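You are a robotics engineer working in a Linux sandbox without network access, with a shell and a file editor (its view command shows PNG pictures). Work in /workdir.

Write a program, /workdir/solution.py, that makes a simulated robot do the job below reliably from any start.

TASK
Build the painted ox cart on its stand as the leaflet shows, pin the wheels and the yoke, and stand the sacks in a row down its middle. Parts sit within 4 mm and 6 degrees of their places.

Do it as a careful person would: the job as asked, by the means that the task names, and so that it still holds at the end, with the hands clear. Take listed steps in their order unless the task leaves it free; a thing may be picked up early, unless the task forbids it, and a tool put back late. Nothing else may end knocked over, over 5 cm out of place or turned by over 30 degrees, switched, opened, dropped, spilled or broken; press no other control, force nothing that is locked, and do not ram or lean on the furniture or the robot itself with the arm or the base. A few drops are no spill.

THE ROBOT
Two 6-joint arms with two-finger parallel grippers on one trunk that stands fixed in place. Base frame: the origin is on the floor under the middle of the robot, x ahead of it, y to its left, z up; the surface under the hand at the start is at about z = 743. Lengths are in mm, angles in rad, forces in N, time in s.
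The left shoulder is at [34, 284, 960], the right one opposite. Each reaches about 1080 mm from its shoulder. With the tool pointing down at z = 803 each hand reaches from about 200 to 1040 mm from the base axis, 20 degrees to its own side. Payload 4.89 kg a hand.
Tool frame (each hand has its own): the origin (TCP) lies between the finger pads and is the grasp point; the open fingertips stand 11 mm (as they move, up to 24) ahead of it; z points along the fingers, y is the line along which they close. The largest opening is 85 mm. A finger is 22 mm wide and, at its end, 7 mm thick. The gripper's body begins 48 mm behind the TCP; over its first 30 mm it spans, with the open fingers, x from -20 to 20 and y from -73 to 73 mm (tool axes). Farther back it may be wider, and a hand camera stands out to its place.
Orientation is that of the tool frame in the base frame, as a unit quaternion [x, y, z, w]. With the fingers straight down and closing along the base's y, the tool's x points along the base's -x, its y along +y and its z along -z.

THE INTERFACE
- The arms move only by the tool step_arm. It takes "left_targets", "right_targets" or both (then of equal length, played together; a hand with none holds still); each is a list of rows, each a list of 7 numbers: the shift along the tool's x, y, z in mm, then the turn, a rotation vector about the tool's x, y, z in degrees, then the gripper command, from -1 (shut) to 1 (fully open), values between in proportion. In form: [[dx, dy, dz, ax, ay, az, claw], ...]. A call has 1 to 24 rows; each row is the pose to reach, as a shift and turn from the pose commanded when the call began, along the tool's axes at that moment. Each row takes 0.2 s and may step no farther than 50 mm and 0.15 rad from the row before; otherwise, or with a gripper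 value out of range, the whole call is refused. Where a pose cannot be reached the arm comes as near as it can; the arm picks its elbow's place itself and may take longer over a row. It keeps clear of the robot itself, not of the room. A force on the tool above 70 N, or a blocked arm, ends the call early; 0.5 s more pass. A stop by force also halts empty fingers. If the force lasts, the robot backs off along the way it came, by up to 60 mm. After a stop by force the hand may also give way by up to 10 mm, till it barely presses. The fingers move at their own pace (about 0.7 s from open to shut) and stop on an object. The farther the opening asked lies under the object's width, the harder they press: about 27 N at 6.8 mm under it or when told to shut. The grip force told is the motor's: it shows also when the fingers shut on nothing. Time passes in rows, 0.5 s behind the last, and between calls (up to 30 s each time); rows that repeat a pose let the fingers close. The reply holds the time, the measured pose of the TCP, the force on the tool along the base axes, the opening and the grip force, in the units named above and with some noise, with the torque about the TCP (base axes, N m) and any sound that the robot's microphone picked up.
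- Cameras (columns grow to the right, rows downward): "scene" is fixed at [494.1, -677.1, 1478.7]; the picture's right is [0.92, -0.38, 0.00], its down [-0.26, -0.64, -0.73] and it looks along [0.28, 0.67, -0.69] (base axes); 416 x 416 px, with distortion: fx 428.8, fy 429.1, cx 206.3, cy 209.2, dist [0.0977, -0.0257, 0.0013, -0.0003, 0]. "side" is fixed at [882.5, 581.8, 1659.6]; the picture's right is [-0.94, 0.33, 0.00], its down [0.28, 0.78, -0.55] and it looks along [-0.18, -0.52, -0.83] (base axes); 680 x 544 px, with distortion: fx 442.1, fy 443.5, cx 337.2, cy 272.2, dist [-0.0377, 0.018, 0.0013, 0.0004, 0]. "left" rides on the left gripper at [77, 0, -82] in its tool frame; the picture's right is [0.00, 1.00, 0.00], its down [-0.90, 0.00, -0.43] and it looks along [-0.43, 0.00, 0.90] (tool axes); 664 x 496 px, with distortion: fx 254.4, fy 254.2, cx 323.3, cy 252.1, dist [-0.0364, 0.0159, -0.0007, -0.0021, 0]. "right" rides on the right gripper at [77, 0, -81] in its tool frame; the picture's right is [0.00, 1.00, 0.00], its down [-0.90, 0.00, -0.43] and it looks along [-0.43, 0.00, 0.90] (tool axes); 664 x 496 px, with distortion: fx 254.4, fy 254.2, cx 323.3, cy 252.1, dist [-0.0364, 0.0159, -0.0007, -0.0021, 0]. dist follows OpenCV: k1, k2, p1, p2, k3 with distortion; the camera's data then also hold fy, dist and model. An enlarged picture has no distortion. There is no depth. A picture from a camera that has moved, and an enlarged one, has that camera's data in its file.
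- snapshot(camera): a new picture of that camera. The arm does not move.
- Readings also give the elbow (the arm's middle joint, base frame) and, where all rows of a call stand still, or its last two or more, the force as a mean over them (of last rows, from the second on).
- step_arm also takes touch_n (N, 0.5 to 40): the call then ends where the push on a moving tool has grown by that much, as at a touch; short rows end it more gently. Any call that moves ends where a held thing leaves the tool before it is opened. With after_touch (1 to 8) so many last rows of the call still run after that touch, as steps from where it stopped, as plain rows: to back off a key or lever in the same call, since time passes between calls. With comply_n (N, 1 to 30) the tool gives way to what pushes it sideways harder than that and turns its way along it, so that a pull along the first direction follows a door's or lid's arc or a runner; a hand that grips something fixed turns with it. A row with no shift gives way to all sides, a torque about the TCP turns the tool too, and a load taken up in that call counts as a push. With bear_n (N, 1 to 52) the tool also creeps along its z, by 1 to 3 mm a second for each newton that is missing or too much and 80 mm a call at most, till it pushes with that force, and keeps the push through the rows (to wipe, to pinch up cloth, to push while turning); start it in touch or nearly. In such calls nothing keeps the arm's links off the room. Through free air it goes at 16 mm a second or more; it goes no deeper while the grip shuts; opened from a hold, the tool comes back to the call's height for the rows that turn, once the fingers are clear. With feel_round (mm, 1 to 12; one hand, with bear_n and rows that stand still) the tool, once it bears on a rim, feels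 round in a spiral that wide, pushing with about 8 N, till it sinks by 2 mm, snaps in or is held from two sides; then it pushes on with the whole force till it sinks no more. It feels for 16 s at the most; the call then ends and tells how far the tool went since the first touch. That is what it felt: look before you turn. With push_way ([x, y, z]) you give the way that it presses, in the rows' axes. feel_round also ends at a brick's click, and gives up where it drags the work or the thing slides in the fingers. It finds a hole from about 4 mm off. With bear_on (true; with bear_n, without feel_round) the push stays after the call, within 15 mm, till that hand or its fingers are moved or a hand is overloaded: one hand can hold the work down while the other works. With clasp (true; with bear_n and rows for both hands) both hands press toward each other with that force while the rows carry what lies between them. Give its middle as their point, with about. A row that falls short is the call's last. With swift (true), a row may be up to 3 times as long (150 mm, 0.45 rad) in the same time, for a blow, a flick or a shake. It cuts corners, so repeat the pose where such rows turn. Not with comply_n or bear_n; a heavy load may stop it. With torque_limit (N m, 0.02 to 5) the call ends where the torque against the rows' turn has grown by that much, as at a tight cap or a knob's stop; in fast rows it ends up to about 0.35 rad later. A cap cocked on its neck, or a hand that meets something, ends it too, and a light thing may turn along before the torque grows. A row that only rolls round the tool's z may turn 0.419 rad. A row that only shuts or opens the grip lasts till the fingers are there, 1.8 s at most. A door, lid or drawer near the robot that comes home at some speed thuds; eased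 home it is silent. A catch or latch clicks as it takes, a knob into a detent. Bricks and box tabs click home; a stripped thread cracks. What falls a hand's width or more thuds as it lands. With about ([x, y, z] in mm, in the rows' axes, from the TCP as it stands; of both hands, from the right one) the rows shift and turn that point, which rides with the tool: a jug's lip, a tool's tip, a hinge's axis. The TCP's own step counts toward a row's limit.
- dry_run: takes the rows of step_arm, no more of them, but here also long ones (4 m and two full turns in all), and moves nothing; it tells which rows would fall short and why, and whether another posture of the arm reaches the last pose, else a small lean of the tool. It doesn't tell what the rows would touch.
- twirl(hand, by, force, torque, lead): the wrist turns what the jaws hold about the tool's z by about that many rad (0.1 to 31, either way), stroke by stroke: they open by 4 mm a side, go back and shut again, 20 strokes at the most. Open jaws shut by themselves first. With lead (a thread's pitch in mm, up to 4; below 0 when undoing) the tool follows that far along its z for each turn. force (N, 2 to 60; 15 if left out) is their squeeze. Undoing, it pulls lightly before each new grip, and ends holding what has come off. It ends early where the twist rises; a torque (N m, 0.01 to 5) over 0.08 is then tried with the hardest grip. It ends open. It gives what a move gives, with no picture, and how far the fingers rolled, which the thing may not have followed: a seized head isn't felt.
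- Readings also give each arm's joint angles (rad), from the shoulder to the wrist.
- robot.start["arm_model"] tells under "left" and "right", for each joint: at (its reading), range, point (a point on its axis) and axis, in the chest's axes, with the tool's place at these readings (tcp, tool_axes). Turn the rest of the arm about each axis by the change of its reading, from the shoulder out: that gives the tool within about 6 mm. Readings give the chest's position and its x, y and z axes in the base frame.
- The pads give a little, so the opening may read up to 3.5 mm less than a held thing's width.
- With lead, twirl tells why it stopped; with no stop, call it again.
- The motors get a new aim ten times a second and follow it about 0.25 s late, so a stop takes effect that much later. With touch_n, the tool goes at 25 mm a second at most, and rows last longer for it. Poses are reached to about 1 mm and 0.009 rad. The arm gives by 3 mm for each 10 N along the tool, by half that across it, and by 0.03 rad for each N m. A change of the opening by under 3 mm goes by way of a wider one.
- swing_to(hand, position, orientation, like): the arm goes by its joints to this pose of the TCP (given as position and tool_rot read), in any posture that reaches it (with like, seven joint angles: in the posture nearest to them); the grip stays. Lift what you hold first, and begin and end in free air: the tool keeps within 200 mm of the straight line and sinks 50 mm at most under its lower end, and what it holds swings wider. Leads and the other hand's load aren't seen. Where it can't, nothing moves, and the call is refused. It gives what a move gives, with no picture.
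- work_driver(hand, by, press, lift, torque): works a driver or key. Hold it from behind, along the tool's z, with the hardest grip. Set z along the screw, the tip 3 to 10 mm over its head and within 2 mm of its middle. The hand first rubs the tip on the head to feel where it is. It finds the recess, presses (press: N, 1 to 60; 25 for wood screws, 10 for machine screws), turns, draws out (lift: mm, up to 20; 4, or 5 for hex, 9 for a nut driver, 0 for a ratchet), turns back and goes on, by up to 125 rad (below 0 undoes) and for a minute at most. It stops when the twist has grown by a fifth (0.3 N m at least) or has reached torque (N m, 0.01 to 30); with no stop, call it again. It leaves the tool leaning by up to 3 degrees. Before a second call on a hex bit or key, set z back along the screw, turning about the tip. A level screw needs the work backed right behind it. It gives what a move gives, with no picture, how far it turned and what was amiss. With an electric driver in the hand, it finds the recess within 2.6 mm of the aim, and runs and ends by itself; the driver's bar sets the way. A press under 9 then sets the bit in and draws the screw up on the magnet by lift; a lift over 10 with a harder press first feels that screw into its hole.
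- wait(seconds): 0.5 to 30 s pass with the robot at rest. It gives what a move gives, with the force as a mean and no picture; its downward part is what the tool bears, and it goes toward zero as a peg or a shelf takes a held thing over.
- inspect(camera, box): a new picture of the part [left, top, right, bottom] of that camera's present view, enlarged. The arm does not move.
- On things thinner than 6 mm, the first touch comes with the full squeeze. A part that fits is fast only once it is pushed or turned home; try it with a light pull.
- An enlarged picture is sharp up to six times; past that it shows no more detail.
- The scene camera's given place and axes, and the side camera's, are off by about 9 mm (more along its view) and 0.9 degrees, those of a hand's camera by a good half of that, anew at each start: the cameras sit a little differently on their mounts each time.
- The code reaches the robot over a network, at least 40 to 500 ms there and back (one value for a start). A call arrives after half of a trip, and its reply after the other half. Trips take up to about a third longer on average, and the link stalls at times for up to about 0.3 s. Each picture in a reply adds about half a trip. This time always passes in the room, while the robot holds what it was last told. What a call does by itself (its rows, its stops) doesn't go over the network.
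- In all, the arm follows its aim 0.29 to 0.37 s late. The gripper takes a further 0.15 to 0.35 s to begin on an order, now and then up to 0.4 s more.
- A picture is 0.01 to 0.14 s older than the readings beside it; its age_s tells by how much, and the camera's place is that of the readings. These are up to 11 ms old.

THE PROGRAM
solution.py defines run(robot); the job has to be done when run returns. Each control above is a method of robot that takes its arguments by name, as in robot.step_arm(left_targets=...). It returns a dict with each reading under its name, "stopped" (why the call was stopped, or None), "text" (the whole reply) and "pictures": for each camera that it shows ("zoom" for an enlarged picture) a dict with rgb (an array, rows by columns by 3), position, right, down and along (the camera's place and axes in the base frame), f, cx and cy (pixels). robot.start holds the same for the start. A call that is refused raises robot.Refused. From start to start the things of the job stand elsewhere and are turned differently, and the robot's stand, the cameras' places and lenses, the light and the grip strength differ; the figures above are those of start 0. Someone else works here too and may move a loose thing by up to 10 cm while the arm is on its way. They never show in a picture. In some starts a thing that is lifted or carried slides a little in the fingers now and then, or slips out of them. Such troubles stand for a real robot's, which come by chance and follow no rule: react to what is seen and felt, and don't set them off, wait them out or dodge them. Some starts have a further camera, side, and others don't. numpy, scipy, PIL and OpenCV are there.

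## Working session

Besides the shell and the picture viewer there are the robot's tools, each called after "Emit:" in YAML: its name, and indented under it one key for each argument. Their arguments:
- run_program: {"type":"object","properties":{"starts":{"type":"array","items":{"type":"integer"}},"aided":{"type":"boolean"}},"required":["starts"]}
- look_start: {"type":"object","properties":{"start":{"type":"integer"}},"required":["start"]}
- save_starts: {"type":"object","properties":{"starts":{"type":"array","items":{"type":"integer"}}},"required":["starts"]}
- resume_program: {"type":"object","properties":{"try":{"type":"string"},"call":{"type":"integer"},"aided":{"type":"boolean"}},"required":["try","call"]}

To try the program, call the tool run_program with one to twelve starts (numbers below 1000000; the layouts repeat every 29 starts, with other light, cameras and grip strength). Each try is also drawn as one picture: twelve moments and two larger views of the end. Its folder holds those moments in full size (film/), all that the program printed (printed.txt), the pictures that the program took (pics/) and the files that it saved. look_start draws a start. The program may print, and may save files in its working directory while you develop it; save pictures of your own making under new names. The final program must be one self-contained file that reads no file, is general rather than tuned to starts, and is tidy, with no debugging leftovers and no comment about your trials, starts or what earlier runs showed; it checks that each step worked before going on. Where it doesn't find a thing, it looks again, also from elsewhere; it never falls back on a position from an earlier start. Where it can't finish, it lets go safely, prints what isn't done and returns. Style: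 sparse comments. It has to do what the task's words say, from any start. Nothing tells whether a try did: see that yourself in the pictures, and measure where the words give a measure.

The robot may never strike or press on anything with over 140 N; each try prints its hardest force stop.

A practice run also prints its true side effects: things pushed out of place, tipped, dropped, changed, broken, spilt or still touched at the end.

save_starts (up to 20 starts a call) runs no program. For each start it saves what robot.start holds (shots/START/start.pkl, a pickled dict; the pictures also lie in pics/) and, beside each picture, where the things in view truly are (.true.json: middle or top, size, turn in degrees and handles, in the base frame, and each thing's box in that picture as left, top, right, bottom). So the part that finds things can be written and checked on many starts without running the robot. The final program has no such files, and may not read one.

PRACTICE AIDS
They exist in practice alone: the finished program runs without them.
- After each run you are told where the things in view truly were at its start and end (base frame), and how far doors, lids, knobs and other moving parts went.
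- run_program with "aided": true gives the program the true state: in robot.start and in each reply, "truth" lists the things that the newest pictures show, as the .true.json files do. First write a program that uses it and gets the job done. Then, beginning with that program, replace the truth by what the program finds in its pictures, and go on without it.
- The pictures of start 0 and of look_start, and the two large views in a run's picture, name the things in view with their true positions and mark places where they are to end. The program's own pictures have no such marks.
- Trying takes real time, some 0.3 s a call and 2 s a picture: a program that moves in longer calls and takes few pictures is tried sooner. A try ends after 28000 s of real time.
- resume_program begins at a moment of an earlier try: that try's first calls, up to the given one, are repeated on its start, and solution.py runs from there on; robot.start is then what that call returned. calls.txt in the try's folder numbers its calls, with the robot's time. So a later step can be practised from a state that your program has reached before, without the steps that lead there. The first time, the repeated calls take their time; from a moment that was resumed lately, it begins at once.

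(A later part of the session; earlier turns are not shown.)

```bash
cd /workdir && grep -c True /tmp/v9.txt; grep -c False /tmp/v9.txt; cat src/a_head.py src/e_arm.py
```

```text
9
1
"""Builds the painted ox cart: stakes, gates and sides, wheels, pins, yoke and sacks."""
import collections
import copy
import functools
import itertools

import cv2
import numpy as np
from scipy import ndimage
from scipy.spatial import distance
from scipy.spatial.transform import Rotation

HANDS = ('left', 'right')
UP = np.array([0.0, 0.0, 1.0])


# ---------------------------------------------------------------- poses (4 x 4, mm)

def pose(p=(0, 0, 0), R=None):
    T = np.eye(4)
    T[:3, 3] = p
    if R is not None:
        T[:3, :3] = R
    return T


def shift(x=0.0, y=0.0, z=0.0):
    return pose((x, y, z))


def turn(axis, degrees):
    i, j = {'x': (1, 2), 'y': (2, 0), 'z': (0, 1)}[axis]
    c, s = np.cos(np.radians(degrees)), np.sin(np.radians(degrees))
    T = np.eye(4)
    T[i, i], T[i, j], T[j, i], T[j, j] = c, -s, s, c
    return T


def inv(T):
    return pose(-T[:3, :3].T @ T[:3, 3], T[:3, :3].T)


def apply(T, P):
    return np.asarray(P, float) @ T[:3, :3].T + T[:3, 3]


def twist(v):
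    """Pose from a shift in mm and a rotation vector in degrees."""
    return pose(v[:3], Rotation.from_rotvec(v[3:], degrees=True).as_matrix())


def untwist(T):
    return np.r_[T[:3, 3], Rotation.from_matrix(T[:3, :3]).as_rotvec(degrees=True)]


def apart(A, B):
    """Distance in mm and angle in degrees between two poses."""
    v = untwist(inv(A) @ B)
    return np.linalg.norm(v[:3]), np.linalg.norm(v[3:])


def moved(T, d):
    return pose(d) @ T


def unit(v):
    return v / np.maximum(np.linalg.norm(v, axis=-1, keepdims=True), 1e-12)


def angle(a, b):
    return np.degrees(np.arccos(np.clip(unit(a) @ unit(b), -1, 1)))


def heading(T):
    return np.degrees(np.arctan2(T[1, 0], T[0, 0]))


def by_cost(option):
    return option[0]


def by_gain(option):
    return -option[0]


VERBOSE = False  #dev
# ---------------------------------------------------------------- the arms

UPPER_ARM, FOREARM, WRIST_OFFSET, WRIST, TOOL = 425.0, 392.0, 134.0, 100.0, 242.0
JOINT_LOW = np.array([-2.9, -1.5, 0.3, -1.1, 0.3, -2.98])
JOINT_HIGH = np.array([2.9, 1.9, 2.75, 4.7, 2.84, 2.98])
FLANGE = pose(R=np.array([[-1, 0, 0], [0, 0, -1], [0, -1, 0.0]]))
MIRROR = np.diag([1.0, -1, 1, 1])
OPEN, HEADROOM = 85.0, TABLE + 95
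NO_LOAD = np.zeros((0, 4))


def chain(a, b, radius, gap):
    """Balls (x, y, z, radius) along a line."""
    n = int(np.linalg.norm(np.subtract(b, a)) / gap) + 2
    return np.c_[np.linspace(a, b, n), np.full(n, radius)]


def carry(T, balls):
    return np.c_[apply(T, balls[:, :3]), balls[:, 3]]


def linkage(width):
    """Lines (y0, z0, y1, z1, radius, half breadth) of one finger, the pad first."""
    h, tip = width / 2, finger_reach(width)
    swing = np.arctan2(tip + 33, h - 5.7) - 0.99
    crank = (30.6 + 31.7 * np.cos(swing), -83.5 + 31.7 * np.sin(swing))
    return [(h + 3.7, tip - 3.7, h + 3.7, tip - 35, 3.7, 11), (h + 8.5, tip - 11, h + 8.5, tip - 42, 5, 8),
            (h + 8, tip - 44.5, h + 25.5, tip - 51, 7.5, 16), (13.2, -77.5, h + 7.5, tip - 44.5, 6.5, 19.5),
            (h + 25.5, tip - 51, *crank, 7.5, 15), (*crank, 30.6, -83.5, 8, 15)]


@functools.lru_cache(None)
def hand_balls(width):
    """The hand with its camera, as balls in the tool frame."""
    balls = [chain((0, 0, -112), (0, 0, -250), 44, 25), chain((0, -18, -84), (0, 18, -84), 25, 18),
             chain(CAMERA_BODY - (0, 9, 0), CAMERA_BODY + (0, 9, 0), 27, 20), chain((75, 0, -103), (35, 0, -124), 9, 12),
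             chain((-41, 0, -96), (-41, 0, -108), 25, 20)]
    balls += [chain((x, side * (width / 2 + 1.2), finger_reach(width) - 1), (x, side * (width / 2 + 6.5), finger_reach(width) - 1), 1.2, 9)
              for x in (-10, 10) for side in (1, -1)]
    for y0, z0, y1, z1, r, half in linkage(width):
        for side, x in itertools.product((1, -1), (r - half, 0, half - r)):
            balls.append(chain((x, side * y0, z0), (x, side * y1, z1), r, 1.7 * r))
    return np.concatenate(balls)


@functools.lru_cache(None)
def hand_mesh(width):
    """The hand as it blocks a camera's view."""
    mesh = Mesh().box(-23, 23, -42, 42, -140, -66, PLAIN, plain=True)
    mesh.prism(circle(41, 10), -300, -95, PLAIN, plain=True).box(-58, -30, -17, 17, -120, -83, PLAIN, plain=True)
    mesh.box(-19, 19, -15, 15, -32, -8, PLAIN, NOMINAL_MOUNT, plain=True)
    across = turn('y', 90) @ turn('z', 90)
    for y0, z0, y1, z1, r, half in linkage(width):
        for side in (1, -1):
            a, b = np.array([side * y0, z0]), np.array([side * y1, z1])
            d = unit(b - a) * (r + 0.8)
            e = np.array([-d[1], d[0]])
            mesh.prism(np.array([a - d - e, b + d - e, b + d + e, a - d + e]), -half - 0.8, half + 0.8,
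                       PLAIN, across, plain=True)
    return mesh


def gap_between(a, b):
    return (distance.cdist(a[:, :3], b[:, :3]) - a[:, 3:] - b[:, 3]).min()


def lowest(balls):
    return (balls[:, 2] - balls[:, 3]).min()


class Room:
    """Blocks, and the other arm's balls, to keep clear of."""

    def __init__(self, blocks, balls=None):
        self.poses, self.half, self.round = (np.array(k) for k in zip(*blocks))
        extent = (np.abs(self.poses[:, :3, :3]) @ self.half[..., None])[..., 0]
        self.low, self.high = self.poses[:, :3, 3] - extent, self.poses[:, :3, 3] + extent
        self.balls = balls

    def gaps(self, balls):
        """The gap to each block and, last, to the other arm, in mm and told up to 40."""
        gaps = np.full(len(self.poses) + 1, 40.0)
        reach = balls[:, 3:] + 40
        near = ((balls[:, :3] - reach < self.high[:, None]) & (balls[:, :3] + reach > self.low[:, None])).all(2)
        i, j = np.flatnonzero(near.any(1)), near.any(0)
        if len(i):
            gaps[i] = (signed_distance(self.poses[i], self.half[i], self.round[i], balls[j, :3]) - balls[j, 3]).min(1)
        if self.balls is not None:
            gaps[-1] = gap_between(balls, self.balls) - 12
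        return np.minimum(gaps, 40)

    def clearance(self, balls):
        return self.gaps(balls).min()


class Camera:
    def __init__(self):
        self.error, self.offset = np.eye(4), np.eye(4)
        self.white = np.ones(3, np.float32)


class Mishap(Exception):
    """A step went wrong and has to be begun again."""


class Arm:
    """One arm: its kinematics, its readings and its moves."""

    def __init__(self, robot, name):
        self.robot, self.name = robot, name
        self.flip = np.eye(4) if name == 'left' else MIRROR
        self.side = self.flip[1, 1]
        start = robot.start
        self.base = np.add(start['arm_model'][name]['point'][0], start['chest position']) * [1, self.side, 1]
        self.camera = Camera()
        self.read(start)
        self.opening = self.width
        self.bias, self.bumped = SAME, False
        self.held = self.grasp = self.hold = None
        self.troubles = 0

    def read(self, reply):
        get = lambda key: reply[f'{self.name}_{key}']
        self.sensed = pose(get('position'), Rotation.from_quat(get('tool_rot')).as_matrix())
        self.width = float(get('width'))
        self.force = np.array(reply.get(f'{self.name}_mean force', get('force')), float)
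        self.stopped = reply['stopped']

    @property
    def at(self):
        return self.camera.offset @ self.sensed

    def play(self, spread=(0.6, 0.6, 0.6, 0.25, 0.25, 0.25)):
        """An unknown for fit: the hand may be off its readings by about spread."""
        frame = pose(self.sensed[:3, 3])
        return lambda x: setattr(self.camera, 'offset', self.bias @ frame @ twist(x) @ inv(frame)), spread

    def joints(self, T, slack=0.0):
        """Joint angles for this tool pose with the elbow up, or None."""
        T = self.flip @ T @ self.flip
        w = T[:3, 3] - TOOL * T[:3, 2] - self.base
        if np.hypot(w[0], w[1]) < 2 * WRIST_OFFSET:
            return None
        q1 = -np.arctan2(w[1], w[0]) - np.arcsin(WRIST_OFFSET / np.hypot(w[0], w[1]))
        A = turn('z', np.degrees(q1))[:3, :3]
        w, R = A @ w, A @ T[:3, :3]
        q5, phi = np.arccos(np.clip(-R[1, 2], -1, 1)), np.arctan2(-R[0, 2], -R[2, 2])
        M = (turn('y', np.degrees(phi)) @ turn('x', np.degrees(q5)) @ FLANGE)[:3, :3].T @ R
        a, b = w[0] - WRIST * np.cos(phi), w[2] + WRIST * np.sin(phi)
        c = (a * a + b * b - UPPER_ARM ** 2 - FOREARM ** 2) / (2 * UPPER_ARM * FOREARM)
        if abs(c) > 1:
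            return None
        q3 = np.arccos(c)
        q2 = np.arctan2(a, b) - np.arctan2(FOREARM * np.sin(q3), UPPER_ARM + FOREARM * c)
        q = np.array([q1, q2, q3, q2 + q3 - phi, q5, -np.arctan2(M[1, 0], M[0, 0])])
        return q if np.all((q > JOINT_LOW - slack) & (q < JOINT_HIGH + slack)) else None

    def frames(self, q):
        """Shoulder, elbow, first wrist joint and tool, of the arm taken as a left one."""
        q = np.degrees(q)
        shoulder = pose(self.base) @ turn('z', -q[0]) @ turn('y', q[1])
        elbow = shoulder @ shift(z=UPPER_ARM) @ turn('y', q[2])
        wrist = elbow @ shift(z=FOREARM) @ turn('y', -q[3])
        tool = wrist @ shift(WRIST, -WRIST_OFFSET) @ turn('x', q[4]) @ shift(y=-TOOL) @ FLANGE @ turn('z', -q[5])
        return shoulder, elbow, wrist, tool

    def tool(self, q):
        return self.flip @ self.frames(q)[3] @ self.flip

    LINKS = (chain((0, -138, 0), (0, -138, UPPER_ARM), 66, 70),
             chain((0, -7, 0), (0, -7, FOREARM), 54, 45),
             np.concatenate([chain((0, 8, 0), (0, -WRIST_OFFSET, 0), 52, 35),
                             chain((-15, -WRIST_OFFSET, 0), (WRIST, -WRIST_OFFSET, 0), 52, 35)]))

    def balls(self, q, width=None, load=None):
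        *links, tool = self.frames(q)
        if load is None:
            load = carry(self.held.local, self.held.kind.balls) if self.held else NO_LOAD
        hand = [hand_balls(round(max(self.width, self.opening) if width is None else width)), load]
        return np.concatenate([carry(self.flip @ T, b) for T, b in zip(links, self.LINKS)]
                              + [carry(self.flip @ tool @ self.flip, np.concatenate(hand))])

    LINK_MESHES = (Mesh().prism(circle(64, 8), -60, UPPER_ARM + 60, PLAIN, plain=True),
                   Mesh().prism(circle(50, 8), -50, FOREARM + 45, PLAIN, plain=True),
                   Mesh().box(-48, WRIST, -46, 46, -46, 46, PLAIN, plain=True))

    def solids(self):
        offsets = (-138, -7, -WRIST_OFFSET)
        return [(hand_mesh(round(self.width)), self.at)] + [
            (mesh, self.flip @ T @ shift(y=y) @ self.flip) for mesh, T, y in zip(self.LINK_MESHES, self.frames(self.q), offsets)]

    @property
    def q(self):
        return self.joints(self.at, slack=1.0)

    def run(self, poses, **options):
        """Runs through tool poses, each a row; true if it ended at a touch."""
        claw = float(np.clip(2 * self.opening / OPEN - 1, -1, 1))
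        origin = self.at
        for i in range(0, len(poses), 24):
            rows = [[*map(float, untwist(inv(origin) @ T)), claw] for T in poses[i:i + 24]]
            self.read(self.robot.step_arm(**{self.name + '_targets': rows}, **options))
            if self.stopped:
                if 'as much as was asked' not in self.stopped:
                    self.bumped = 'left the tool' not in self.stopped
                    raise Mishap(f'{self.name} arm: {self.stopped}')
                break
            origin = poses[i:i + 24][-1]
        return bool(self.stopped)

    def line(self, goal, step=8.0, **options):
        """A straight, exact move; with touch_n it ends at a touch."""
        if 'bear_n' not in options:
            options.setdefault('comply_n', 30)
        start = self.at
        v = untwist(inv(start) @ goal)
        n = int(max(np.linalg.norm(v[:3]) / step, np.linalg.norm(v[3:]) / min(step, 5))) + 1
        return self.run([start @ twist(v * (i + 1) / n) for i in range(n)], **options)

    def settle(self, goal, point, within=0.3, tries=3):
        """Shifts the tool till a point that rides with it is where goal has it."""
        for _ in range(tries):
            miss = apply(goal, point) - apply(self.at, point)
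            if np.linalg.norm(miss) < within:
                break
            self.line(moved(self.at, miss))

    def grip(self, opening):
        self.opening = opening
        self.run([self.at] * 2)

    def take_up(self, part, grasp, grip):
        """Enters the part as held by a hand that was to be at grip; the fingers have set it square between them."""
        slid = untwist(inv(self.at) @ grip) * (1, 0, 1, 0, 1, 0)
        part.local, part.parent = twist(slid) @ inv(grasp.settled), self
        self.held, self.grasp, self.hold, self.troubles = part, grasp, part.local, 0

    def present_grasp(self):
        grasp = copy.copy(self.grasp)
        grasp.settled = inv(self.held.local)
        return grasp

    def between(self, qa, qb, step, bend):
        """Joint angles from qa to qb, so close that the tool steps no more than step mm and bend degrees."""
        n = 1
        while True:
            qs = np.linspace(qa, qb, n + 1)
            tools = [self.tool(q) for q in qs]
            worst = max(max(np.divide(apart(a, b), (step, bend))) for a, b in zip(tools, tools[1:]))
            if worst <= 1:
                return list(qs[1:])
            n = int(n * worst) + 1

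    def raised(self, T, lift):
        """The pose lifted, and drawn toward the shoulder as far as its reach needs."""
        inward = unit((self.base * [1, self.side, 1] - T[:3, 3]) * [1, 1, 0])
        options = [moved(T, lift * (UP + k * inward)) for k in (0, 0.25, 0.5, 1)]
        return next((T for T in options if self.joints(T) is not None), options[-1])

    def route(self, room, goal, margin=14.0):
        """Joint angles of a clear way to goal, or None."""
        qa, qb = self.q, self.joints(goal)
        if qa is None or qb is None:
            return None
        ends = [(self.tool(q), room.gaps(self.balls(q)), lowest(self.balls(q))) for q in (qa, qb)]
        if ends[1][1].min() < -1 or ends[1][1][-1] < 5:
            return None

        def clear(a, b):
            for q in self.between(a, b, 16, 5):
                p, balls = self.tool(q)[:3, 3], self.balls(q)
                need = np.min([gaps - 1.5 + 0.1 * np.linalg.norm(p - E[:3, 3]) for E, gaps, _ in ends], 0)
                floor = min([HEADROOM] + [z - 10 + 0.5 * np.linalg.norm((p - E[:3, 3])[:2]) for E, _, z in ends])
                if lowest(balls) < floor or np.any(room.gaps(balls) < np.minimum(need, margin)):
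                    return False
            return True

        def ways():
            yield []
            lifts = sorted(itertools.product((0, 40, 90, 150, 230), repeat=2), key=sum)[1:]
            for la, lb in lifts:
                yield [self.joints(self.raised(T, lift), 0.05) for (T, *_), lift in zip(ends, (la, lb)) if lift]
            chance = np.random.default_rng(0)
            middles = np.clip((qa + qb) / 2 + chance.normal((-0.1, -0.25, 0, 0, 0, 0), 0.25, (200, 6)), JOINT_LOW, JOINT_HIGH)
            for middle in sorted(middles, key=lambda q: sum(apart(self.tool(q), T)[0] for T, *_ in ends)):
                a, b = (self.joints(moved(T, chance.uniform((-1, -1, 0), (1, 1, 1.5)) * chance.uniform(20, 130)), 0.05)
                        for T, *_ in ends)
                yield [a, middle, b]

        for vias in ways():
            if all(q is not None for q in vias):
                stops = [qa, *vias, qb]
                if all(clear(a, b) for a, b in zip(stops, stops[1:])):
                    return stops
        return None

    def follow(self, stops):
        self.camera.offset = self.bias
        step = 24 if self.held else 36
        qs = [q for a, b in zip(stops, stops[1:]) for q in self.between(a, b, step, 6.5)]
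        if len(qs) > 1:
            qs = [(stops[0] + qs[0]) / 2] + qs
        before = ([stops[0]] + qs)[-2]
        qs[-1:] = [before + (qs[-1] - before) * k for k in (0.6, 0.85, 0.95, 1.0)]
        return self.run([self.tool(q) for q in qs])
```

```bash
cd /workdir && cat src/g_cell.py
```

```text
# ---------------------------------------------------------------- looking round

COARSE, FINE = (24, 16, 10, 6, 4), (4, 2, 1, 0.5, 0.3)
SHOVED, SLIDING = (15, 15, 0.01, 0.01, 0.01, 5), (2, 2, 0.01, 0.01, 0.01, 0.5)
MOUNTING = (4, 4, 8, 0.6, 0.6, 0.6)


def tool_down(p, yaw=0.0, pitch=0.0):
    return pose(p) @ turn('z', yaw) @ turn('y', 180 - pitch)


def looking(eye, target, roll):
    """The tool's pose when its camera has the target in view, clear of the fingers."""
    z = unit(target - eye)
    down = unit(UP - z * z[2])
    return pose(eye, np.c_[np.cross(down, z), down, z]) @ turn('z', roll) @ turn('x', -12) @ inv(NOMINAL_MOUNT)


def strain(q):
    """A cost for postures near full stretch or near a joint's end."""
    return 4 * max(0.75 - q[2], 0) + 3 * np.maximum(0.3 - np.minimum(q - JOINT_LOW, JOINT_HIGH - q), 0).sum()


class Cell:
    """The arms, the things on the table, and the means to see and get round them."""

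    def __init__(self, robot):
        self.robot = robot
        self.arms = [Arm(robot, name) for name in HANDS]
        self.things, self.stand, self.seats = [], None, []
        self.chance, self.variety, self.missed = np.random.default_rng(0), 0.0, collections.Counter()
        self.unseen = [block(480, 1300, -900, 900, TABLE, TABLE + 160), block(960, 1300, -500, 500, TABLE, TABLE + 320)]

    def other(self, arm):
        return self.arms[arm is self.arms[0]]

    def blocks(self, without=()):
        """The table and what is on it."""
        fixed = [t for t in self.things if t not in without and t.parent not in self.arms]
        return [TABLE_BLOCK, *(b for t in fixed for b in t.blocks())]

    def room(self, arm=None, without=()):
        """What is in the way; with an arm given, the other arm too."""
        other = arm and self.other(arm)
        return Room(self.blocks(without) + self.unseen, other and other.balls(other.q))

    def way_to(self, arm, goal):
        """A clear way for the arm; the other one is sent off if that helps and it holds nothing."""
        stops, other = arm.route(self.room(arm), goal), self.other(arm)
        if stops is None and not other.held and self.park(other):
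            stops = arm.route(self.room(arm), goal)
        return stops

    def go(self, arm, goal):
        stops = self.way_to(arm, goal)
        if stops is None:
            raise Mishap(f'no clear way for the {arm.name} arm')
        arm.follow(stops)
        if apart(arm.at, goal)[0] > 10:
            raise Mishap(f'the {arm.name} arm fell short')

    def park(self, arm):
        home = tool_down((520, 500 * arm.side, 1060), 0, 10)
        stops = apart(arm.at, home)[0] > 20 and arm.route(self.room(arm), home)
        if stops:
            arm.follow(stops)
        return bool(stops)

    def make_way(self, arm, poses):
        """Sends the other arm off if it is near where this one is to work."""
        other = self.other(arm)
        qs = [q for q in map(arm.joints, poses) if q is not None]
        if any(gap_between(arm.balls(q), other.balls(other.q)) < 35 for q in qs):
            if not (self.park(other) or self.park(arm) and self.park(other)):
                raise Mishap(f'the {other.name} arm is in the way')

    def look(self, arm, P=None, margin=12.0):
        """A picture from the arm's camera, enlarged to the points P."""
        if P is None:
            picture = self.robot.snapshot(camera=arm.name)['pictures'][arm.name]
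        else:
            lens = self.robot.start['pictures'][arm.name]
            size = np.array(lens['rgb'].shape[1::-1])
            local = apply(inv(arm.at @ NOMINAL_MOUNT @ arm.camera.error), P)
            depth = np.maximum(local[:, 2:], 30)
            uv = lens['f'] * local[:, :2] / depth + (lens['cx'], lens['cy'])
            pad = lens['f'] * margin / depth
            low, high = np.clip((uv - pad).min(0), 0, size), np.clip((uv + pad).max(0), 0, size)
            extent = size * np.clip(((high - low) / size).max(), 1 / 6, 1)
            corner = np.clip((low + high - extent) / 2, 0, size - extent)
            box = [int(k) for k in (*corner, *(corner + extent))]
            picture = self.robot.inspect(camera=arm.name, box=box)['pictures']['zoom']
        view = View(picture, arm.camera)
        view.blockers = [solid for each in self.arms for solid in each.solids()]
        return view

    def viewpoints(self, arm, P, without=(), across=(), beside=None, ranges=(230, 310), steep=0):
        """Tool poses (cost, pose) that show the points P well and from another side than the eyes across."""
        centre, q_now, other = P.mean(0), arm.q, self.other(arm)
        options = []
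        for azimuth, height, far in itertools.product(range(0, 360, 20), (20, 35, 50, 65, 80), ranges):
            ray = (turn('z', azimuth) @ turn('y', -height))[:3, 0]
            cost = far / 150 + sum(4 * (ray @ unit(eye - centre)) ** 2 for eye in across) + (not across) * (80 - height) / 30
            cost += max(steep - height, 0) / 8 + self.variety * self.chance.random()
            for roll in (0, 90, 180, 270):
                T = looking(centre + far * ray, centre, roll)
                q = arm.joints(T)
                if q is not None:
                    options.append((cost + strain(q) + 0.15 * np.abs(q - q_now).sum(), tuple(centre + far * ray), T))
        room = self.room(arm if other.held else None)
        solids = [(t.kind.mesh, t.at) for t in self.things if t not in without]
        if beside is not None:
            room.balls = np.concatenate([other.balls(other.joints(T, 1.0)) for T in beside])
            solids += other.solids()
        hidden = functools.lru_cache(None)(lambda eye: 1 - in_sight(np.array(eye), P, solids).mean())
        best = []
        for cost, eye, T in sorted(options, key=by_cost):
            if len(best) >= 4 and cost > best[3][0]:
                break
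            balls = arm.balls(arm.joints(T))
            if lowest(balls) > HEADROOM and room.clearance(balls) > 22:
                best = sorted(best + [(cost + 9 * hidden(eye), T)], key=by_cost)
        return best[:4]

    def view_from(self, arms, P, **wishes):
        """Takes one of the arms to where it sees the points P; gives that arm, or None."""
        options = [(cost, arm, T) for arm in arms for cost, T in self.viewpoints(arm, P, **wishes)]
        for _, arm, T in sorted(options, key=by_cost):
            stops = self.way_to(arm, T)
            if stops:
                arm.follow(stops)
                return arm
        return None

    def views_of(self, P, count=2, margin=12.0, without=(), ranges=(230, 310), steep=35, earlier=()):
        """So many more pictures of the points P, from different sides."""
        views = list(earlier)
        for _ in range(count):
            free = [arm for arm in self.arms if not arm.held]
            arm = self.view_from(free, P, without=without, across=[v.pose[:3, 3] for v in views], ranges=ranges, steep=steep)
            if arm:
                if not in_sight((arm.at @ NOMINAL_MOUNT)[:3, 3], P, self.other(arm).solids()).all():
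                    self.park(self.other(arm))
                views.append(self.look(arm, P, margin))
        return views

    def sweep(self, again=0):
        """Pictures of the whole table; each further sweep takes them from other places."""
        views = []
        dx, dy = ((0, 0), (-60, -70), (40, 80))[again % 3]
        for arm in self.arms:
            self.park(self.other(arm))
            for x, y, yaw, pitch in ((640, 130, 0, 10), (790, 130, -150, -5), (800, 330, -90, 0), (620, 450, 0, 10)):
                T = tool_down((x + dx, (y + dy) * arm.side, 1050), yaw * arm.side, pitch)
                stops = arm.route(self.room(arm), T)
                if stops:
                    arm.follow(stops)
                    views.append(self.look(arm))
        return views

    def fit(self, views, things, unknowns, reaches=FINE):
        return fit(views, things, unknowns, [t for t in self.things if t not in things], reaches)

    def riders(self, thing):
        return [t for t in self.things if t.parent is thing]

    def balance(self, views):
        """Takes each camera's colour cast from the grey of the table."""
        grid = fill([block(560, 950, -500, 500, TABLE, TABLE)], 12)
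        for arm in self.arms:
            rgb = np.concatenate([sample(v.rgb, v.project(grid)[None])[0][v.sees(grid)] for v in views if v.camera is arm.camera])
            rgb = rgb[rgb.mean(1) > 40]
            rgb /= rgb.mean(1, keepdims=True)
            white = np.ones(3)
            for within in (0.25, 0.12, 0.06, 0.04):
                white = np.median(rgb[np.abs(rgb - white).max(1) < within], 0)
            arm.camera.white = white.astype(np.float32)

    def find_large(self, views, members, low, high):
        """The last of the members, with the others on it, if the first lies in the box; else None."""
        tried = []
        for _, T in Evidence(views, self.things).places(members, low, high)[:5]:
            thing = Thing(members[-1][0], T)
            group = [thing] + [Thing(k, local, thing) for k, local in members[:-1]]
            mounts = [slack(arm.camera, 'error', MOUNTING) for arm in self.arms if self.unseen]
            tried.append((np.mean(self.fit(views, group, [thing.play(SHOVED), *mounts], COARSE)), group))
            for undo, _ in mounts:
                undo(np.zeros(6))
        note('large', sorted(t[0] for t in tried))  #dev
        support, group = max(tried, key=by_cost, default=(0, None))
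        return group if support > 0.42 else None

    def find_leaflet(self, views):
        poses = np.array([shift(x, y, TABLE) @ turn('z', yaw) for x in range(860, 1160, 10)
                          for y in range(-360, 361, 12) for yaw in range(-15, 16, 3)])
        scores = Evidence(views, self.things).contrast(LEAFLET, poses)
        tried = []
        for _ in range(6):
            leaflet = Thing(LEAFLET, poses[scores.argmax()])
            scores[np.abs(poses[:, :2, 3] - leaflet.at[:2, 3]).max(1) < 30] = -np.inf
            tried.append((self.fit(views, [leaflet], [leaflet.play(SHOVED)], COARSE[1:])[0], leaflet))
        note('leaflet', [(t[0], t[1].at[:2, 3]) for t in tried])  #dev
        support, leaflet = max(tried, key=by_cost)
        return [leaflet] if support > 0.4 else []

    def find_furniture(self, views):
        """Finds the stand and the racks, from them how the cameras sit on the hands, and then the leaflet."""
        self.things = []
        for arm in self.arms:
            arm.camera.error = arm.camera.offset = arm.bias = SAME
        for members, y0, y1, height in (([(STAND, SAME)], -400, 400, 110), (rack_load(1) + [(RACK, SAME)], 0, 660, 55),
                                        (rack_load(-1) + [(RACK, SAME)], -660, 0, 55)):
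            group = self.find_large(views, members, (WORK_LOW[0], y0, TABLE + height - 20), (WORK_HIGH[0], y1, TABLE + height + 20))
            if group is None:
                return False
            self.things += group
        self.stand = self.things[0]
        unknowns = [t.play((6, 6, 0.2, 0.02, 0.02, 2) if t.parent is None else (0.6, 0.6, 0.2, 0.3, 0.3, 0.5)) for t in self.things]
        unknowns += [slack(arm.camera, 'error', MOUNTING) for arm in self.arms]
        unknowns.append(slack(self.arms[1].camera, 'offset', (1, 1, 1, 0.02, 0.02, 0.02)))
        support = self.fit(views, self.things, unknowns, (14, 10, 6, 4, 2, 1.5))
        note('furniture', support, [untwist(arm.camera.error) for arm in self.arms])  #dev
        self.arms[1].bias = self.arms[1].camera.offset
        sure = min(s for s, t in zip(support, self.things) if t.parent is None) > 0.55
        self.things += self.find_leaflet(views)
        return sure and self.things[-1].kind is LEAFLET

    def levels(self, p):
        """Heights of the flat tops at or beside a point."""
        tops = {TABLE}
        for thing in self.things:
            for T, half, _ in thing.blocks() if thing.kind in (STAND, RACK) else ():
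                if half[:2].min() > 30 and np.all(np.abs(apply(inv(T), p)[:2]) < half[:2] + 8):
                    tops.add(T[2, 3] + half[2])
        return tops

    def judge(self, kind, T, flat, traces):
        """Fits a part from the pose T on; gives how good the match is, and the part."""
        part = Thing(kind, T)
        spread = (4, 4, 0.6, 0.8, 0.8, 8) if flat else (4, 4, 4, 8, 8, 8)
        support, = self.fit([traces.views[k] for k in traces.chosen], [part], [part.play(spread)], (6, 4, 2.5, 1.5, 1, 0.7))
        match = traces.score(part.at[None])[0]
        gap = depth_in(self.blocks(), apply(part.at, kind.mesh.edges[:, 0])).min()
        amiss = max(gap - 2.5, 0) + max(-gap - 2, 0) * (not any(kind.apart(home.at, part.at)[0] < 8 for home in self.homes(kind)))
        note('  judge', flat, support, match, amiss, apply(part.at, kind.mesh.middle), part.at[:3, 2]) if VERBOSE else 0  #dev
        quality = support + 0.7 * match + 0.06 * bool(flat) - min(0.03 * amiss, 0.3)
        return quality * np.clip(match / 0.12, 0, 1) * min(support / 0.4, 1), part

    def homes(self, kind):
        """The slots and seats that are made for this kind."""
        racks = [t for t in self.things if t.kind is RACK]
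        slots = [Thing(k, T, rack) for rack, side in zip(racks, (1, -1)) for k, T in rack_load(side) + PIN_HOLES]
        return [home for home in slots + self.seats if home.kind is kind]

    def search(self, kind, views, low, high, count=1, least=0.55, guess=None):
        """Up to count parts of a kind, not yet known, with their centres in the box; the likeliest first."""
        everything, solid, found = Traces(views, self.things, kind), self.blocks(), []
        seeds = [p for p in peaks(everything.level, kind, low, high, 30) if -10 < depth_in(solid, p[None])[0] < kind.radius + 10]
        for seed in seeds[:count + 3] + ([guess.centre] if guess else []):
            if any(np.linalg.norm(seed - part.centre) < kind.radius / 2 for _, part in found):
                continue
            traces = everything.best_views(seed)
            guesses = [t.at for t in [guess, *self.homes(kind)] if t and np.linalg.norm(t.centre - seed) < kind.radius]
            options = traces.poses_near(seed, solid, self.levels(seed), guesses)
            tried = [self.judge(kind, T, flat, traces) for score, T, flat in options if score > max(0.08, 0.7 * options[0][0])]
            tried += [self.judge(kind, T, False, traces) for T in guesses]
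            quality, part = min(tried, key=by_gain, default=(0, None))
            if quality > 0.3:
                tried += [self.judge(kind, part.at @ twin, False, traces) for twin in kind.twins]
                quality, part = min(tried, key=by_gain)
            note('seed', kind.name, seed, sorted([t[0] for t in tried])[::-1][:4])  #dev
            if quality > least:
                part.local = kind.squared(part.local)
                found.append((quality, part))
        parts = []
        for _, part in sorted(found, key=by_gain):
            if all(depth_in(p.blocks(), apply(part.at, kind.body)).min() > -1 for p in parts):
                parts.append(part)
        return parts[:count]

    def survey(self):
        views = []
        for again in range(3):
            views += self.sweep(again)
            self.balance(views)
            if self.stand is None or self.unseen:
                if not self.find_furniture(views):
                    continue
                self.unseen = []
            for kind, count in 2 * ((YOKE, 1), (SACK, 3), (PIN, 3)):
                missing = count - sum(t.kind is kind for t in self.things)
                if missing:
                    self.things += self.search(kind, views, WORK_LOW, WORK_HIGH, missing)
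            if sum(t.kind in (YOKE, SACK, PIN) for t in self.things) == 7:
                return
```

```bash
cd /workdir && cat src/h_plan.py; cat /tmp/v9.txt | head -50
```

```text
# ---------------------------------------------------------------- choosing grasps

BACK, HOVER, RISE = 65.0, 3.5, 30.0
GAPS = (6.0, 3.5, 2.0)
SET_DOWN, HAND_OVER, AIMLESS = 5.0, 10.0, 45.0
Stance = collections.namedtuple('Stance', 'cost spin gap drop')
Plan = collections.namedtuple('Plan', 'cost arm grasp take direct aside', defaults=[0 * UP])
Meeting = collections.namedtuple('Meeting', 'cost place grasp stance')
Step = collections.namedtuple('Step', 'cost seat meeting')
NO_STANCE = Stance(np.inf, SAME, 0, 0)
NO_PLAN = Plan(np.inf, None, None, NO_STANCE, False)
NO_MEETING = Meeting(np.inf, None, None, NO_STANCE)
NO_STEP = Step(np.inf, None, None)


def way_out(seat):
    """The way in which a part leaves its seat, and how far it goes till it is free."""
    if seat.parent is None:
        return UP, 0.0
    if seat.parent.kind is STAND:
        return seat.at[:3, 2], seat.kind.travel
    return UP, max(0.0, -apply(seat.local, seat.kind.mesh.tris)[..., 2].min())


def approach(T):
    return [T @ shift(z=-d) for d in (0, 12, 30, BACK)]


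def passage(arm, room, poses, width, limit):
    """The cost of tight gaps and awkward postures at these tool poses; endless if over the limit."""
    cost = 0.0
    for T in poses:
        q = arm.joints(T)
        gap = 0 if q is None else room.clearance(arm.balls(q, width, NO_LOAD))
        cost += np.inf if gap < 0.2 else 1 / (gap + 0.5) + strain(q) / 8
        if cost >= limit:
            return np.inf
    return cost


def best_stance(arm, room, hold, width, seat, drops=(0,)):
    """How best to have the tool at hold, in the frame of a part that is at seat, and to get there and away."""
    out, travel = way_out(seat)
    hover = out * (travel + HOVER)
    options = []
    for spin, drop in itertools.product(seat.kind.same, drops):
        T = moved(seat.at, out * drop) @ spin @ hold
        q = arm.joints(T) if T[2, 2] < 0.2 and abs(T[2, 1]) < 0.93 else None
        if q is not None:
            options.append((strain(q) + 4 * abs(T[2, 1]) + drop / 3 + 0.1 * abs(q[5]), spin, drop, T))
    best, fitting = NO_STANCE, 0
    for cost, spin, drop, T in sorted(options, key=by_cost):
        if cost >= best.cost or fitting >= 4:
            break
        way = [moved(T, k * (hover - out * drop)) for k in (0, 0.5, 1)]
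        cost += passage(arm, room, way + [arm.raised(way[-1], RISE)], width, best.cost - cost)
        fitting += np.isfinite(best.cost) and np.isfinite(cost)
        for gap in GAPS:
            total = cost + (GAPS[0] - gap) / 3
            if total < best.cost:
                total += passage(arm, room, approach(T), width + 2 * gap, best.cost - total)
                best = min(best, Stance(total, spin, gap, drop), key=by_cost)
    return best


def hands_gap(giving, giving_span, taking, taking_span):
    """The least gap between two hands while one comes to a part and the other leaves it."""
    a, b = (hand_balls(round(span + 2 * GAPS[0])) for span in (giving_span, taking_span))
    gap = np.inf
    for A, B in [(giving, T) for T in approach(taking)] + [(T, taking) for T in approach(giving)[1:]]:
        gap = min(gap, gap_between(carry(A, a), carry(B, b)))
        if gap < 0:
            break
    return gap


class Planner:
    """Plans the moves of one part while nothing else moves."""

    def __init__(self, cell, part):
        self.cell, self.part, self.kind = cell, part, part.kind
        self.room = cell.room(without=[part])
        self.take, self.put, self.move, self.meeting = map(functools.lru_cache(None), (self.take, self.put, self.move, self.meeting))

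    def slides(self, shifts):
        """Whether the part gets no nearer to anything than it is, when so shifted."""
        skin = carry(self.part.at, np.insert(self.kind.skin[0], 3, 0, axis=1))
        tight = min(self.room.clearance(skin), 0.5) - 1
        return all(self.room.clearance(carry(pose(d), skin)) > tight for d in shifts)

    def covered(self):
        return self.part.parent is None and not self.slides(np.outer(np.arange(5, 61, 8), UP))

    def take(self, arm, grasp, lie):
        stance = NO_STANCE if lie is self.part and self.covered else best_stance(arm, self.room, grasp.T, grasp.span, lie)
        return stance._replace(cost=stance.cost + 4 * self.cell.missed[arm, grasp])

    def put(self, arm, grasp, seat):
        if seat.parent and not grasp.mounts:
            return NO_STANCE
        return best_stance(arm, self.room, grasp.settled, grasp.span, seat, self.kind.drops if seat.parent else (0,))

    def move(self, lie, seat):
        """The best way to take the part from where it lies to a seat in one grasp."""
        best = NO_PLAN
        for grasp, arm in itertools.product(self.kind.grasps, self.cell.arms):
            if grasp.cost < best.cost and grasp.mounts:
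                take = self.take(arm, grasp, lie)
                if grasp.cost + take.cost < best.cost:
                    best = min(best, Plan(grasp.cost + take.cost + self.put(arm, grasp, seat).cost, arm, grasp, take, True), key=by_cost)
        return best

    def places(self):
        """Points on the table with room for the part, the roomiest first."""
        things = [t for t in self.cell.things if t is not self.part]
        edge = max(t.at[0, 3] for t in things if t.kind is LEAFLET)
        P = fill([block(edge - 420, edge - 160, -560, 560, TABLE, TABLE)], 20)
        free = depth_in([b for t in things for b in t.blocks()], P + 14 * UP) - self.kind.radius
        rank = np.where(free > 6, np.minimum(free, 70) - 0.08 * np.abs(P[:, 1]), -np.inf)
        places = []
        while len(places) < 8 and np.isfinite(rank.max()):
            places.append(P[rank.argmax()])
            rank[np.linalg.norm(P - places[-1], axis=1) < 90] = -np.inf
        return places

    def spots(self):
        """The ways to lay the part on those places."""
        spots = []
        for p, rest, yaw in itertools.product(self.places, self.kind.rests, turns(8)):
            spots.append(Thing(self.kind, moved(yaw @ rest, p - apply(yaw @ rest, self.kind.mesh.middle) * (1, 1, 0))))
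        return spots

    def set_down(self, arm, grasp, seat, limit):
        """The best spot for the held part, from which it can go on to the seat."""
        best = Step(limit, None, None)
        if limit > SET_DOWN + 4:
            spots = sorted(((SET_DOWN + self.put(arm, grasp, spot).cost + self.cell.variety * self.cell.chance.random(), spot)
                            for spot in self.spots), key=by_cost)
            for cost, spot in spots[:24]:
                if cost + 3 < best.cost:
                    best = min(best, Step(cost + min(self.move(spot, seat).cost, AIMLESS), spot, None), key=by_cost)
        return best

    def meeting_place(self, giver, giving, taking, spans):
        """The best (cost, pose) of the part in the air for the two tool poses in its frame."""
        a, b = giving[:3, 2], taking[:3, 2]
        y = unit(b - a) * giver.side
        z = unit(np.cross(np.cross(y, -a - b + 0.01 * giving[:3, 0]), y))
        frame = inv(pose((giving + taking)[:3, 3] / 2, np.c_[np.cross(y, z), y, z]))
        arms, options = (giver, self.cell.other(giver)), []
        for pitch, yaw, roll in itertools.product((0, -40, -80, 40, 90, -130, 180), (0, 35, -35), (0, 25, -25)):
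            for k, (p, height) in enumerate(itertools.product(self.places[:3], (170, 260))):
                place = pose(p + height * UP) @ turn('z', yaw) @ turn('x', roll) @ turn('y', pitch) @ frame
                qs = [arm.joints(place @ T) for arm, T in zip(arms, (giving, taking))]
                if all(q is not None for q in qs):
                    options.append((sum(map(strain, qs)) + 0.15 * k + (abs(pitch) + abs(yaw) + abs(roll)) / 100, place, qs))
        for cost, place, qs in sorted(options, key=by_cost)[:25]:
            balls = [arm.balls(q, span, NO_LOAD) for arm, q, span in zip(arms, qs, spans)]
            links = sum(map(len, Arm.LINKS))
            if min(gap_between(balls[0][:links], balls[1]), gap_between(balls[1][:links], balls[0])) > 40:
                tight = sum(passage(arm, self.room, approach(place @ T), span, 1) for arm, T, span in zip(arms, (giving, taking), spans))
                if np.isfinite(tight) and min(map(self.room.clearance, balls)) > 20:
                    return cost + tight, place
        return np.inf, None

    def meeting(self, giver, given, grasp):
        """How the other hand can take the part over with this grasp."""
        options = []
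        for spin in self.kind.same[::3 if self.kind.round else 1]:
            taking = spin @ grasp.T
            if angle(given.settled[:3, 2], taking[:3, 2]) > 55:
                gap = hands_gap(given.settled, given.span, taking, grasp.span)
                if gap > 4:
                    options.append((12 / min(gap, 20), spin, taking))
        for tight, spin, taking in sorted(options, key=by_cost)[:2]:
            cost, place = self.meeting_place(giver, given.settled, taking, (given.span, grasp.span))
            if place is not None:
                return Meeting(tight + cost, place, grasp, Stance(0, spin, GAPS[0], 0))
        return NO_MEETING

    def onward(self, arm, grasp, seat, limit=np.inf, passes=2, mount=True):
        """The best next step with the held part: into the seat, onto the table or into the other hand."""
        best = Step(limit, None, None)
        if mount:
            best = min(best, Step(grasp.cost + 2 * self.put(arm, grasp, seat).cost, seat, None), key=by_cost)
        best = min(best, self.set_down(arm, grasp, seat, best.cost), key=by_cost)
        taker = self.cell.other(arm)
        for left, other in itertools.product(range(passes), self.kind.grasps):
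            cost = HAND_OVER + other.cost
            if other.mounts and cost + left * HAND_OVER + 3 < best.cost:
                cost += 2 * self.put(taker, other, seat).cost + other.cost if left == 0 else 0
                meeting = self.meeting(arm, grasp, other) if cost < best.cost else NO_MEETING
                cost += meeting.cost
                if left and cost < best.cost:
                    cost += self.onward(taker, other, seat, best.cost - cost, left).cost
                best = min(best, Step(cost, None, meeting), key=by_cost)
        return best if best.cost < limit else NO_STEP

    def detour(self, seat, limit):
        """The best first grasp for a way to the seat on which the part is grasped anew."""
        takes = sorted(((grasp.cost + self.take(arm, grasp, self.part).cost + self.cell.variety * self.cell.chance.random(), arm, grasp)
                        for grasp, arm in itertools.product(self.kind.grasps, self.cell.arms)), key=by_cost)
        best = NO_PLAN._replace(cost=limit)
        for passes, (cost, arm, grasp) in itertools.product((0, 1, 2), takes[:14]):
            if cost + passes * (HAND_OVER + 5) < best.cost:
                step = self.onward(arm, grasp, seat, best.cost - cost, passes, mount=False)
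                best = min(best, Plan(cost + step.cost, arm, grasp, self.take(arm, grasp, self.part), False), key=by_cost)
        return best

    def pinches(self):
        """Grasps (cost, grasp, gap) drawn at random all over the part, for which the hand has room."""
        kind, at, chance = self.kind, self.part.at, self.cell.chance
        room = [b for b in self.cell.blocks(without=[self.part]) if depth_in([b], self.part.centre[None])[0] < 200 + kind.radius]
        drawn = collections.defaultdict(list)
        for _ in range(9000):
            (frame, width), spin = (each[chance.integers(len(each))] for each in (kind.waists, kind.same))
            tilt, depth, across = chance.uniform((-180, 2, -9), (180, 13, 9))
            grasp, gap = Grasp(spin @ frame, tilt, width, depth, across), chance.choice((1.5, 3, 5))
            T = at @ grasp.T
            if T[2, 2] < 0 and abs(T[2, 1]) < 0.93:
                grasp.cost = 8 + 2 * abs(T[2, 1]) + 6 / depth + 2 / gap + np.linalg.norm(T[:3, 3] - self.part.centre) / 40
                grasp.mounts = False
                drawn[round(width + 2 * gap)].append((grasp, gap, T))
        options = []
        for opening, group in drawn.items():
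            for balls, blocks in itertools.product((hand_balls(opening)[::7], hand_balls(opening)), (room, self.part.blocks())):
                poses = np.reshape([T for *_, T in group], (-1, 4, 4))
                P = balls[:, :3] @ poses[:, :3, :3].swapaxes(1, 2) + poses[:, None, :3, 3]
                gaps = depth_in(blocks, P.reshape(-1, 3)).reshape(-1, len(balls)) - balls[:, 3]
                group = list(itertools.compress(group, gaps.min(1) > 0.3))
            options += [(grasp.cost, grasp, gap) for grasp, gap, _ in group]
        return sorted(options, key=by_cost)

    def way_aside(self, arm, grip, width):
        """How far the hand has to draw the part aside before it can lift it, or None."""
        back = unit(-grip[:3, 2] * (1, 1, 0))
        for far, side in [(0, 0), *itertools.product((30, 60, 100, 140), (0, 35, -35, 70, -70))]:
            way = far * turn('z', side)[:3, :3] @ back
            shifts = [*(np.linspace(0, way, far // 10 + 1) + HOVER * UP), *(way + np.outer(np.arange(10, 61, 10), UP))]
            if self.slides(shifts) and np.isfinite(passage(arm, self.room, [moved(grip, d) for d in shifts], width, 20)):
                return way
        return None

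    def rescue(self):
        """A rough grasp on a part that lies awkwardly, good enough to bring it into the open."""
        options = []
        for (cost, grasp, gap), arm in itertools.product(self.pinches()[:150], self.cell.arms):
            cost += passage(arm, self.room, approach(self.part.at @ grasp.T), grasp.width + 2 * gap, 5)
            options.append(Plan(cost, arm, grasp, Stance(0, SAME, gap, 0), False))
        for plan in sorted((plan for plan in options if np.isfinite(plan.cost)), key=by_cost)[:25]:
            way = self.way_aside(plan.arm, self.part.at @ plan.grasp.T, plan.grasp.width)
            if way is not None:
                return plan._replace(aside=way)
        return NO_PLAN

    def touches(self):
        """Poses (cost, arm, pose) in which the shut fingertips rest on top of the part."""
        blocks, tips = self.part.blocks(), hand_balls(0)
        P = self.cell.chance.permutation(fill(blocks, 8, 5))[:14]
        for _ in range(60):
            P = P + 1.5 * UP * (depth_in(blocks, P) < 0)[:, None]
        options = []
        for p, (tilt, azimuths), roll in itertools.product(P, ((0, 1), (30, 8), (55, 8), (70, 8)), turns(4)):
            for yaw, arm in itertools.product(turns(azimuths), self.cell.arms):
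                T = pose(p) @ yaw @ turn('y', 180 - tilt) @ roll @ shift(z=-finger_reach(0))
                T = moved(T, (p[2] - lowest(carry(T, tips))) * UP)
                cost = passage(arm, self.room, [T] + approach(moved(T, 8 * UP))[2:], 0, 1.0)
                if np.isfinite(cost) and Room(blocks).clearance(carry(moved(T, 8 * UP), tips)) > 2:
                    options.append((cost + tilt / 60 + np.linalg.norm(p - self.part.centre) / 40, arm, T))
        return sorted(options, key=by_cost)

    def dragging(self):
        """The arm, its pose and the way to draw the part into the open, or None."""
        skin = apply(self.part.at, self.kind.skin[0])
        walls = [b for b in self.cell.blocks(without=[self.part]) if fill([b], 1e4)[:, 2].max() > skin[:, 2].min() + 4]
        ways = []
        for yaw, far in itertools.product(turns(24), (30, 60, 100, 150, 210)):
            way = far * yaw[:3, 0]
            end = self.part.centre + way
            if (skin + way)[:, 0].min() > WORK_LOW[0] + 20 and self.slides(np.linspace(0, way, far // 8 + 1)[1:]):
                free = min(depth_in(walls, skin + way).min(), 30) + self.room.clearance(chain(end + 70 * UP, end + 170 * UP, 50, 20)) / 2
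                ways.append((0.05 * far + 0.2 * max(np.hypot(*end[:2]) - 820, 0) - free + 2 * self.cell.variety * self.cell.chance.random(), way))
        for (_, way), (_, arm, T) in itertools.product(sorted(ways, key=by_cost)[:20], self.touches()[:60]):
            poses = [moved(T, d) for d in np.linspace(way, 0, int(np.linalg.norm(way) / 20) + 1)] + approach(moved(T, way + 8 * UP))[2:]
            if np.isfinite(passage(arm, self.room, poses, 0, 0.4 * len(poses))):
                return arm, T, way
        return None


def share_out(planners, seats):
    """The planner of that part for the first seat which leaves the easiest parts for the other seats."""
    cost = lambda order: sum(min(planner.move(planner.part, seat).cost, 40 - k) for k, (planner, seat) in enumerate(zip(order, seats)))
    return min(itertools.permutations(planners, min(len(planners), len(seats))), key=cost)[0]


1
   large [0.3, 0.33, 0.68, 0.68, 0.93]
   large [0.32, 0.33, 0.37, 0.39, 0.87]
   large [0.31, 0.32, 0.37, 0.39, 0.83]
   furniture [0.83, 0.84, 0.81, 0.87, 0.84, 0.81, 0.71, 0.81, 0.77, 0.79, 0.81, 0.78, 0.69] [[-2.44, -0.15, -10.31, 0.12, 0.29, 0.67], [6.74, 1.23, 5.71, -0.43, -0.11, -0.08]]
   leaflet [[0.84, 1006.9, 8.28], [0.51, 1005.05, 67.9], [0.45, 1003.54, 115.2], [0.39, 1011.44, -131.53], [0.32, 979.19, -8.75], [0.45, 1010.0, -87.16]]
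True 16
2
   large [0.33, 0.35, 0.68, 0.69, 0.93]
   large [0.31, 0.36, 0.38, 0.38, 0.82]
   large [0.33, 0.33, 0.39, 0.39, 0.83]
   furniture [0.85, 0.76, 0.77, 0.75, 0.88, 0.72, 0.74, 0.82, 0.8, 0.8, 0.87, 0.72, 0.77] [[3.51, -0.07, -10.19, 0.09, -0.15, -0.09], [-2.11, 2.65, -6.82, -0.04, 0.32, 0.42]]
   leaflet [[0.84, 1010.66, -107.99], [0.46, 1008.97, -42.78], [0.51, 1007.86, 1.85], [0.46, 1009.76, -72.7], [0.48, 1014.92, -251.78], [0.46, 1013.06, -193.86]]
True 15
3
   large [0.32, 0.35, 0.35, 0.69, 0.9]
   large [0.31, 0.33, 0.37, 0.38, 0.84]
   large [0.37, 0.38, 0.38, 0.84, 0.84]
   furniture [0.82, 0.87, 0.8, 0.82, 0.78, 0.82, 0.64, 0.82, 0.85, 0.85, 0.87, 0.82, 0.76] [[0.8, 4.61, -9.94, 0.03, 0.02, -0.54], [-0.52, -0.33, -2.83, -0.02, -0.25, -0.08]]
   leaflet [[0.89, 968.21, 56.36], [0.48, 964.98, 95.12], [0.48, 962.45, 124.68], [0.52, 959.06, 164.65], [0.4, 955.52, 207.96], [0.4, 980.11, -81.63]]
True 16
5
   large [0.31, 0.31, 0.33, 0.35, 0.92]
   large [0.29, 0.33, 0.36, 0.38, 0.86]
   large [0.36, 0.39, 0.41, 0.87, 0.87]
   furniture [0.8, 0.84, 0.85, 0.79, 0.8, 0.81, 0.71, 0.79, 0.78, 0.85, 0.81, 0.78, 0.85] [[-6.94, 1.73, 2.82, -0.64, -0.51, 0.45], [3.56, -1.11, -1.67, 0.01, 0.11, -0.25]]
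   leaflet [[0.85, 952.46, -43.3], [0.48, 947.42, 64.27], [0.47, 949.54, 20.09], [0.44, 957.71, -151.33], [0.39, 959.43, -189.31], [0.37, 945.7, 105.47]]
True 14
7
   large [0.3, 0.36, 0.67, 0.67, 0.92]
   large [0.3, 0.31, 0.33, 0.37, 0.86]
   large [0.28, 0.29, 0.35, 0.35, 0.81]
   furniture [0.81, 0.86, 0.79, 0.73, 0.83, 0.78, 0.81, 0.78, 0.77, 0.68, 0.8, 0.7, 0.71] [[-0.74, 3.44, -7.63, 0.01, 0.08, 0.06], [-0.95, -0.34, 5.12, 0.24, 0.16, 0.1]]
   leaflet [[0.85, 1015.33, 76.12], [0.44, 1014.73, 112.59], [0.39, 1014.11, 148.2], [0.58, 1015.59, 64.6], [0.48, 1013.14, 229.96], [0.4, 1016.89, -8.59]]
True 14
11
   large [0.26, 0.32, 0.39, 0.71, 0.92]
   large [0.26, 0.32, 0.32, 0.36, 0.84]
   large [0.36, 0.39, 0.41, 0.41, 0.85]
   furniture [0.83, 0.82, 0.78, 0.74, 0.83, 0.65, 0.75, 0.81, 0.79, 0.81, 0.84, 0.74, 0.86] [[-4.3, -0.47, 0.38, -0.03, 0.07, 0.18], [-2.9, -2.76, -8.72, -0.08, -0.05, -0.13]]
   leaflet [[0.87, 997.79, 112.08], [0.51, 988.11, 221.54], [0.46, 992.16, 176.6], [0.46, 995.03, 143.94], [0.42, 1005.39, 27.13], [0.88, 997.82, 112.04]]
True 13
12
   large [0.29, 0.36, 0.37, 0.76, 0.95]
   large [0.37, 0.37, 0.4, 0.91, 0.91]
   large [0.37, 0.4, 0.4, 0.42, 0.91]
   furniture [0.87, 0.84, 0.87, 0.85, 0.84, 0.82, 0.81, 0.86, 0.91, 0.88, 0.9, 0.87, 0.85] [[1.36, -0.32, 13.88, 0.14, 0.23, -0.51], [-2.73, -4.3, 0.77, 0.17, 0.55, 0.31]]
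   leaflet [[0.82, 1003.83, -80.68], [0.47, 1004.77, -20.12], [0.49, 1005.44, 27.48], [0.44, 1002.69, -165.93], [0.44, 1002.01, -223.58], [0.49, 1003.49, -108.91]]
True 13
20
```

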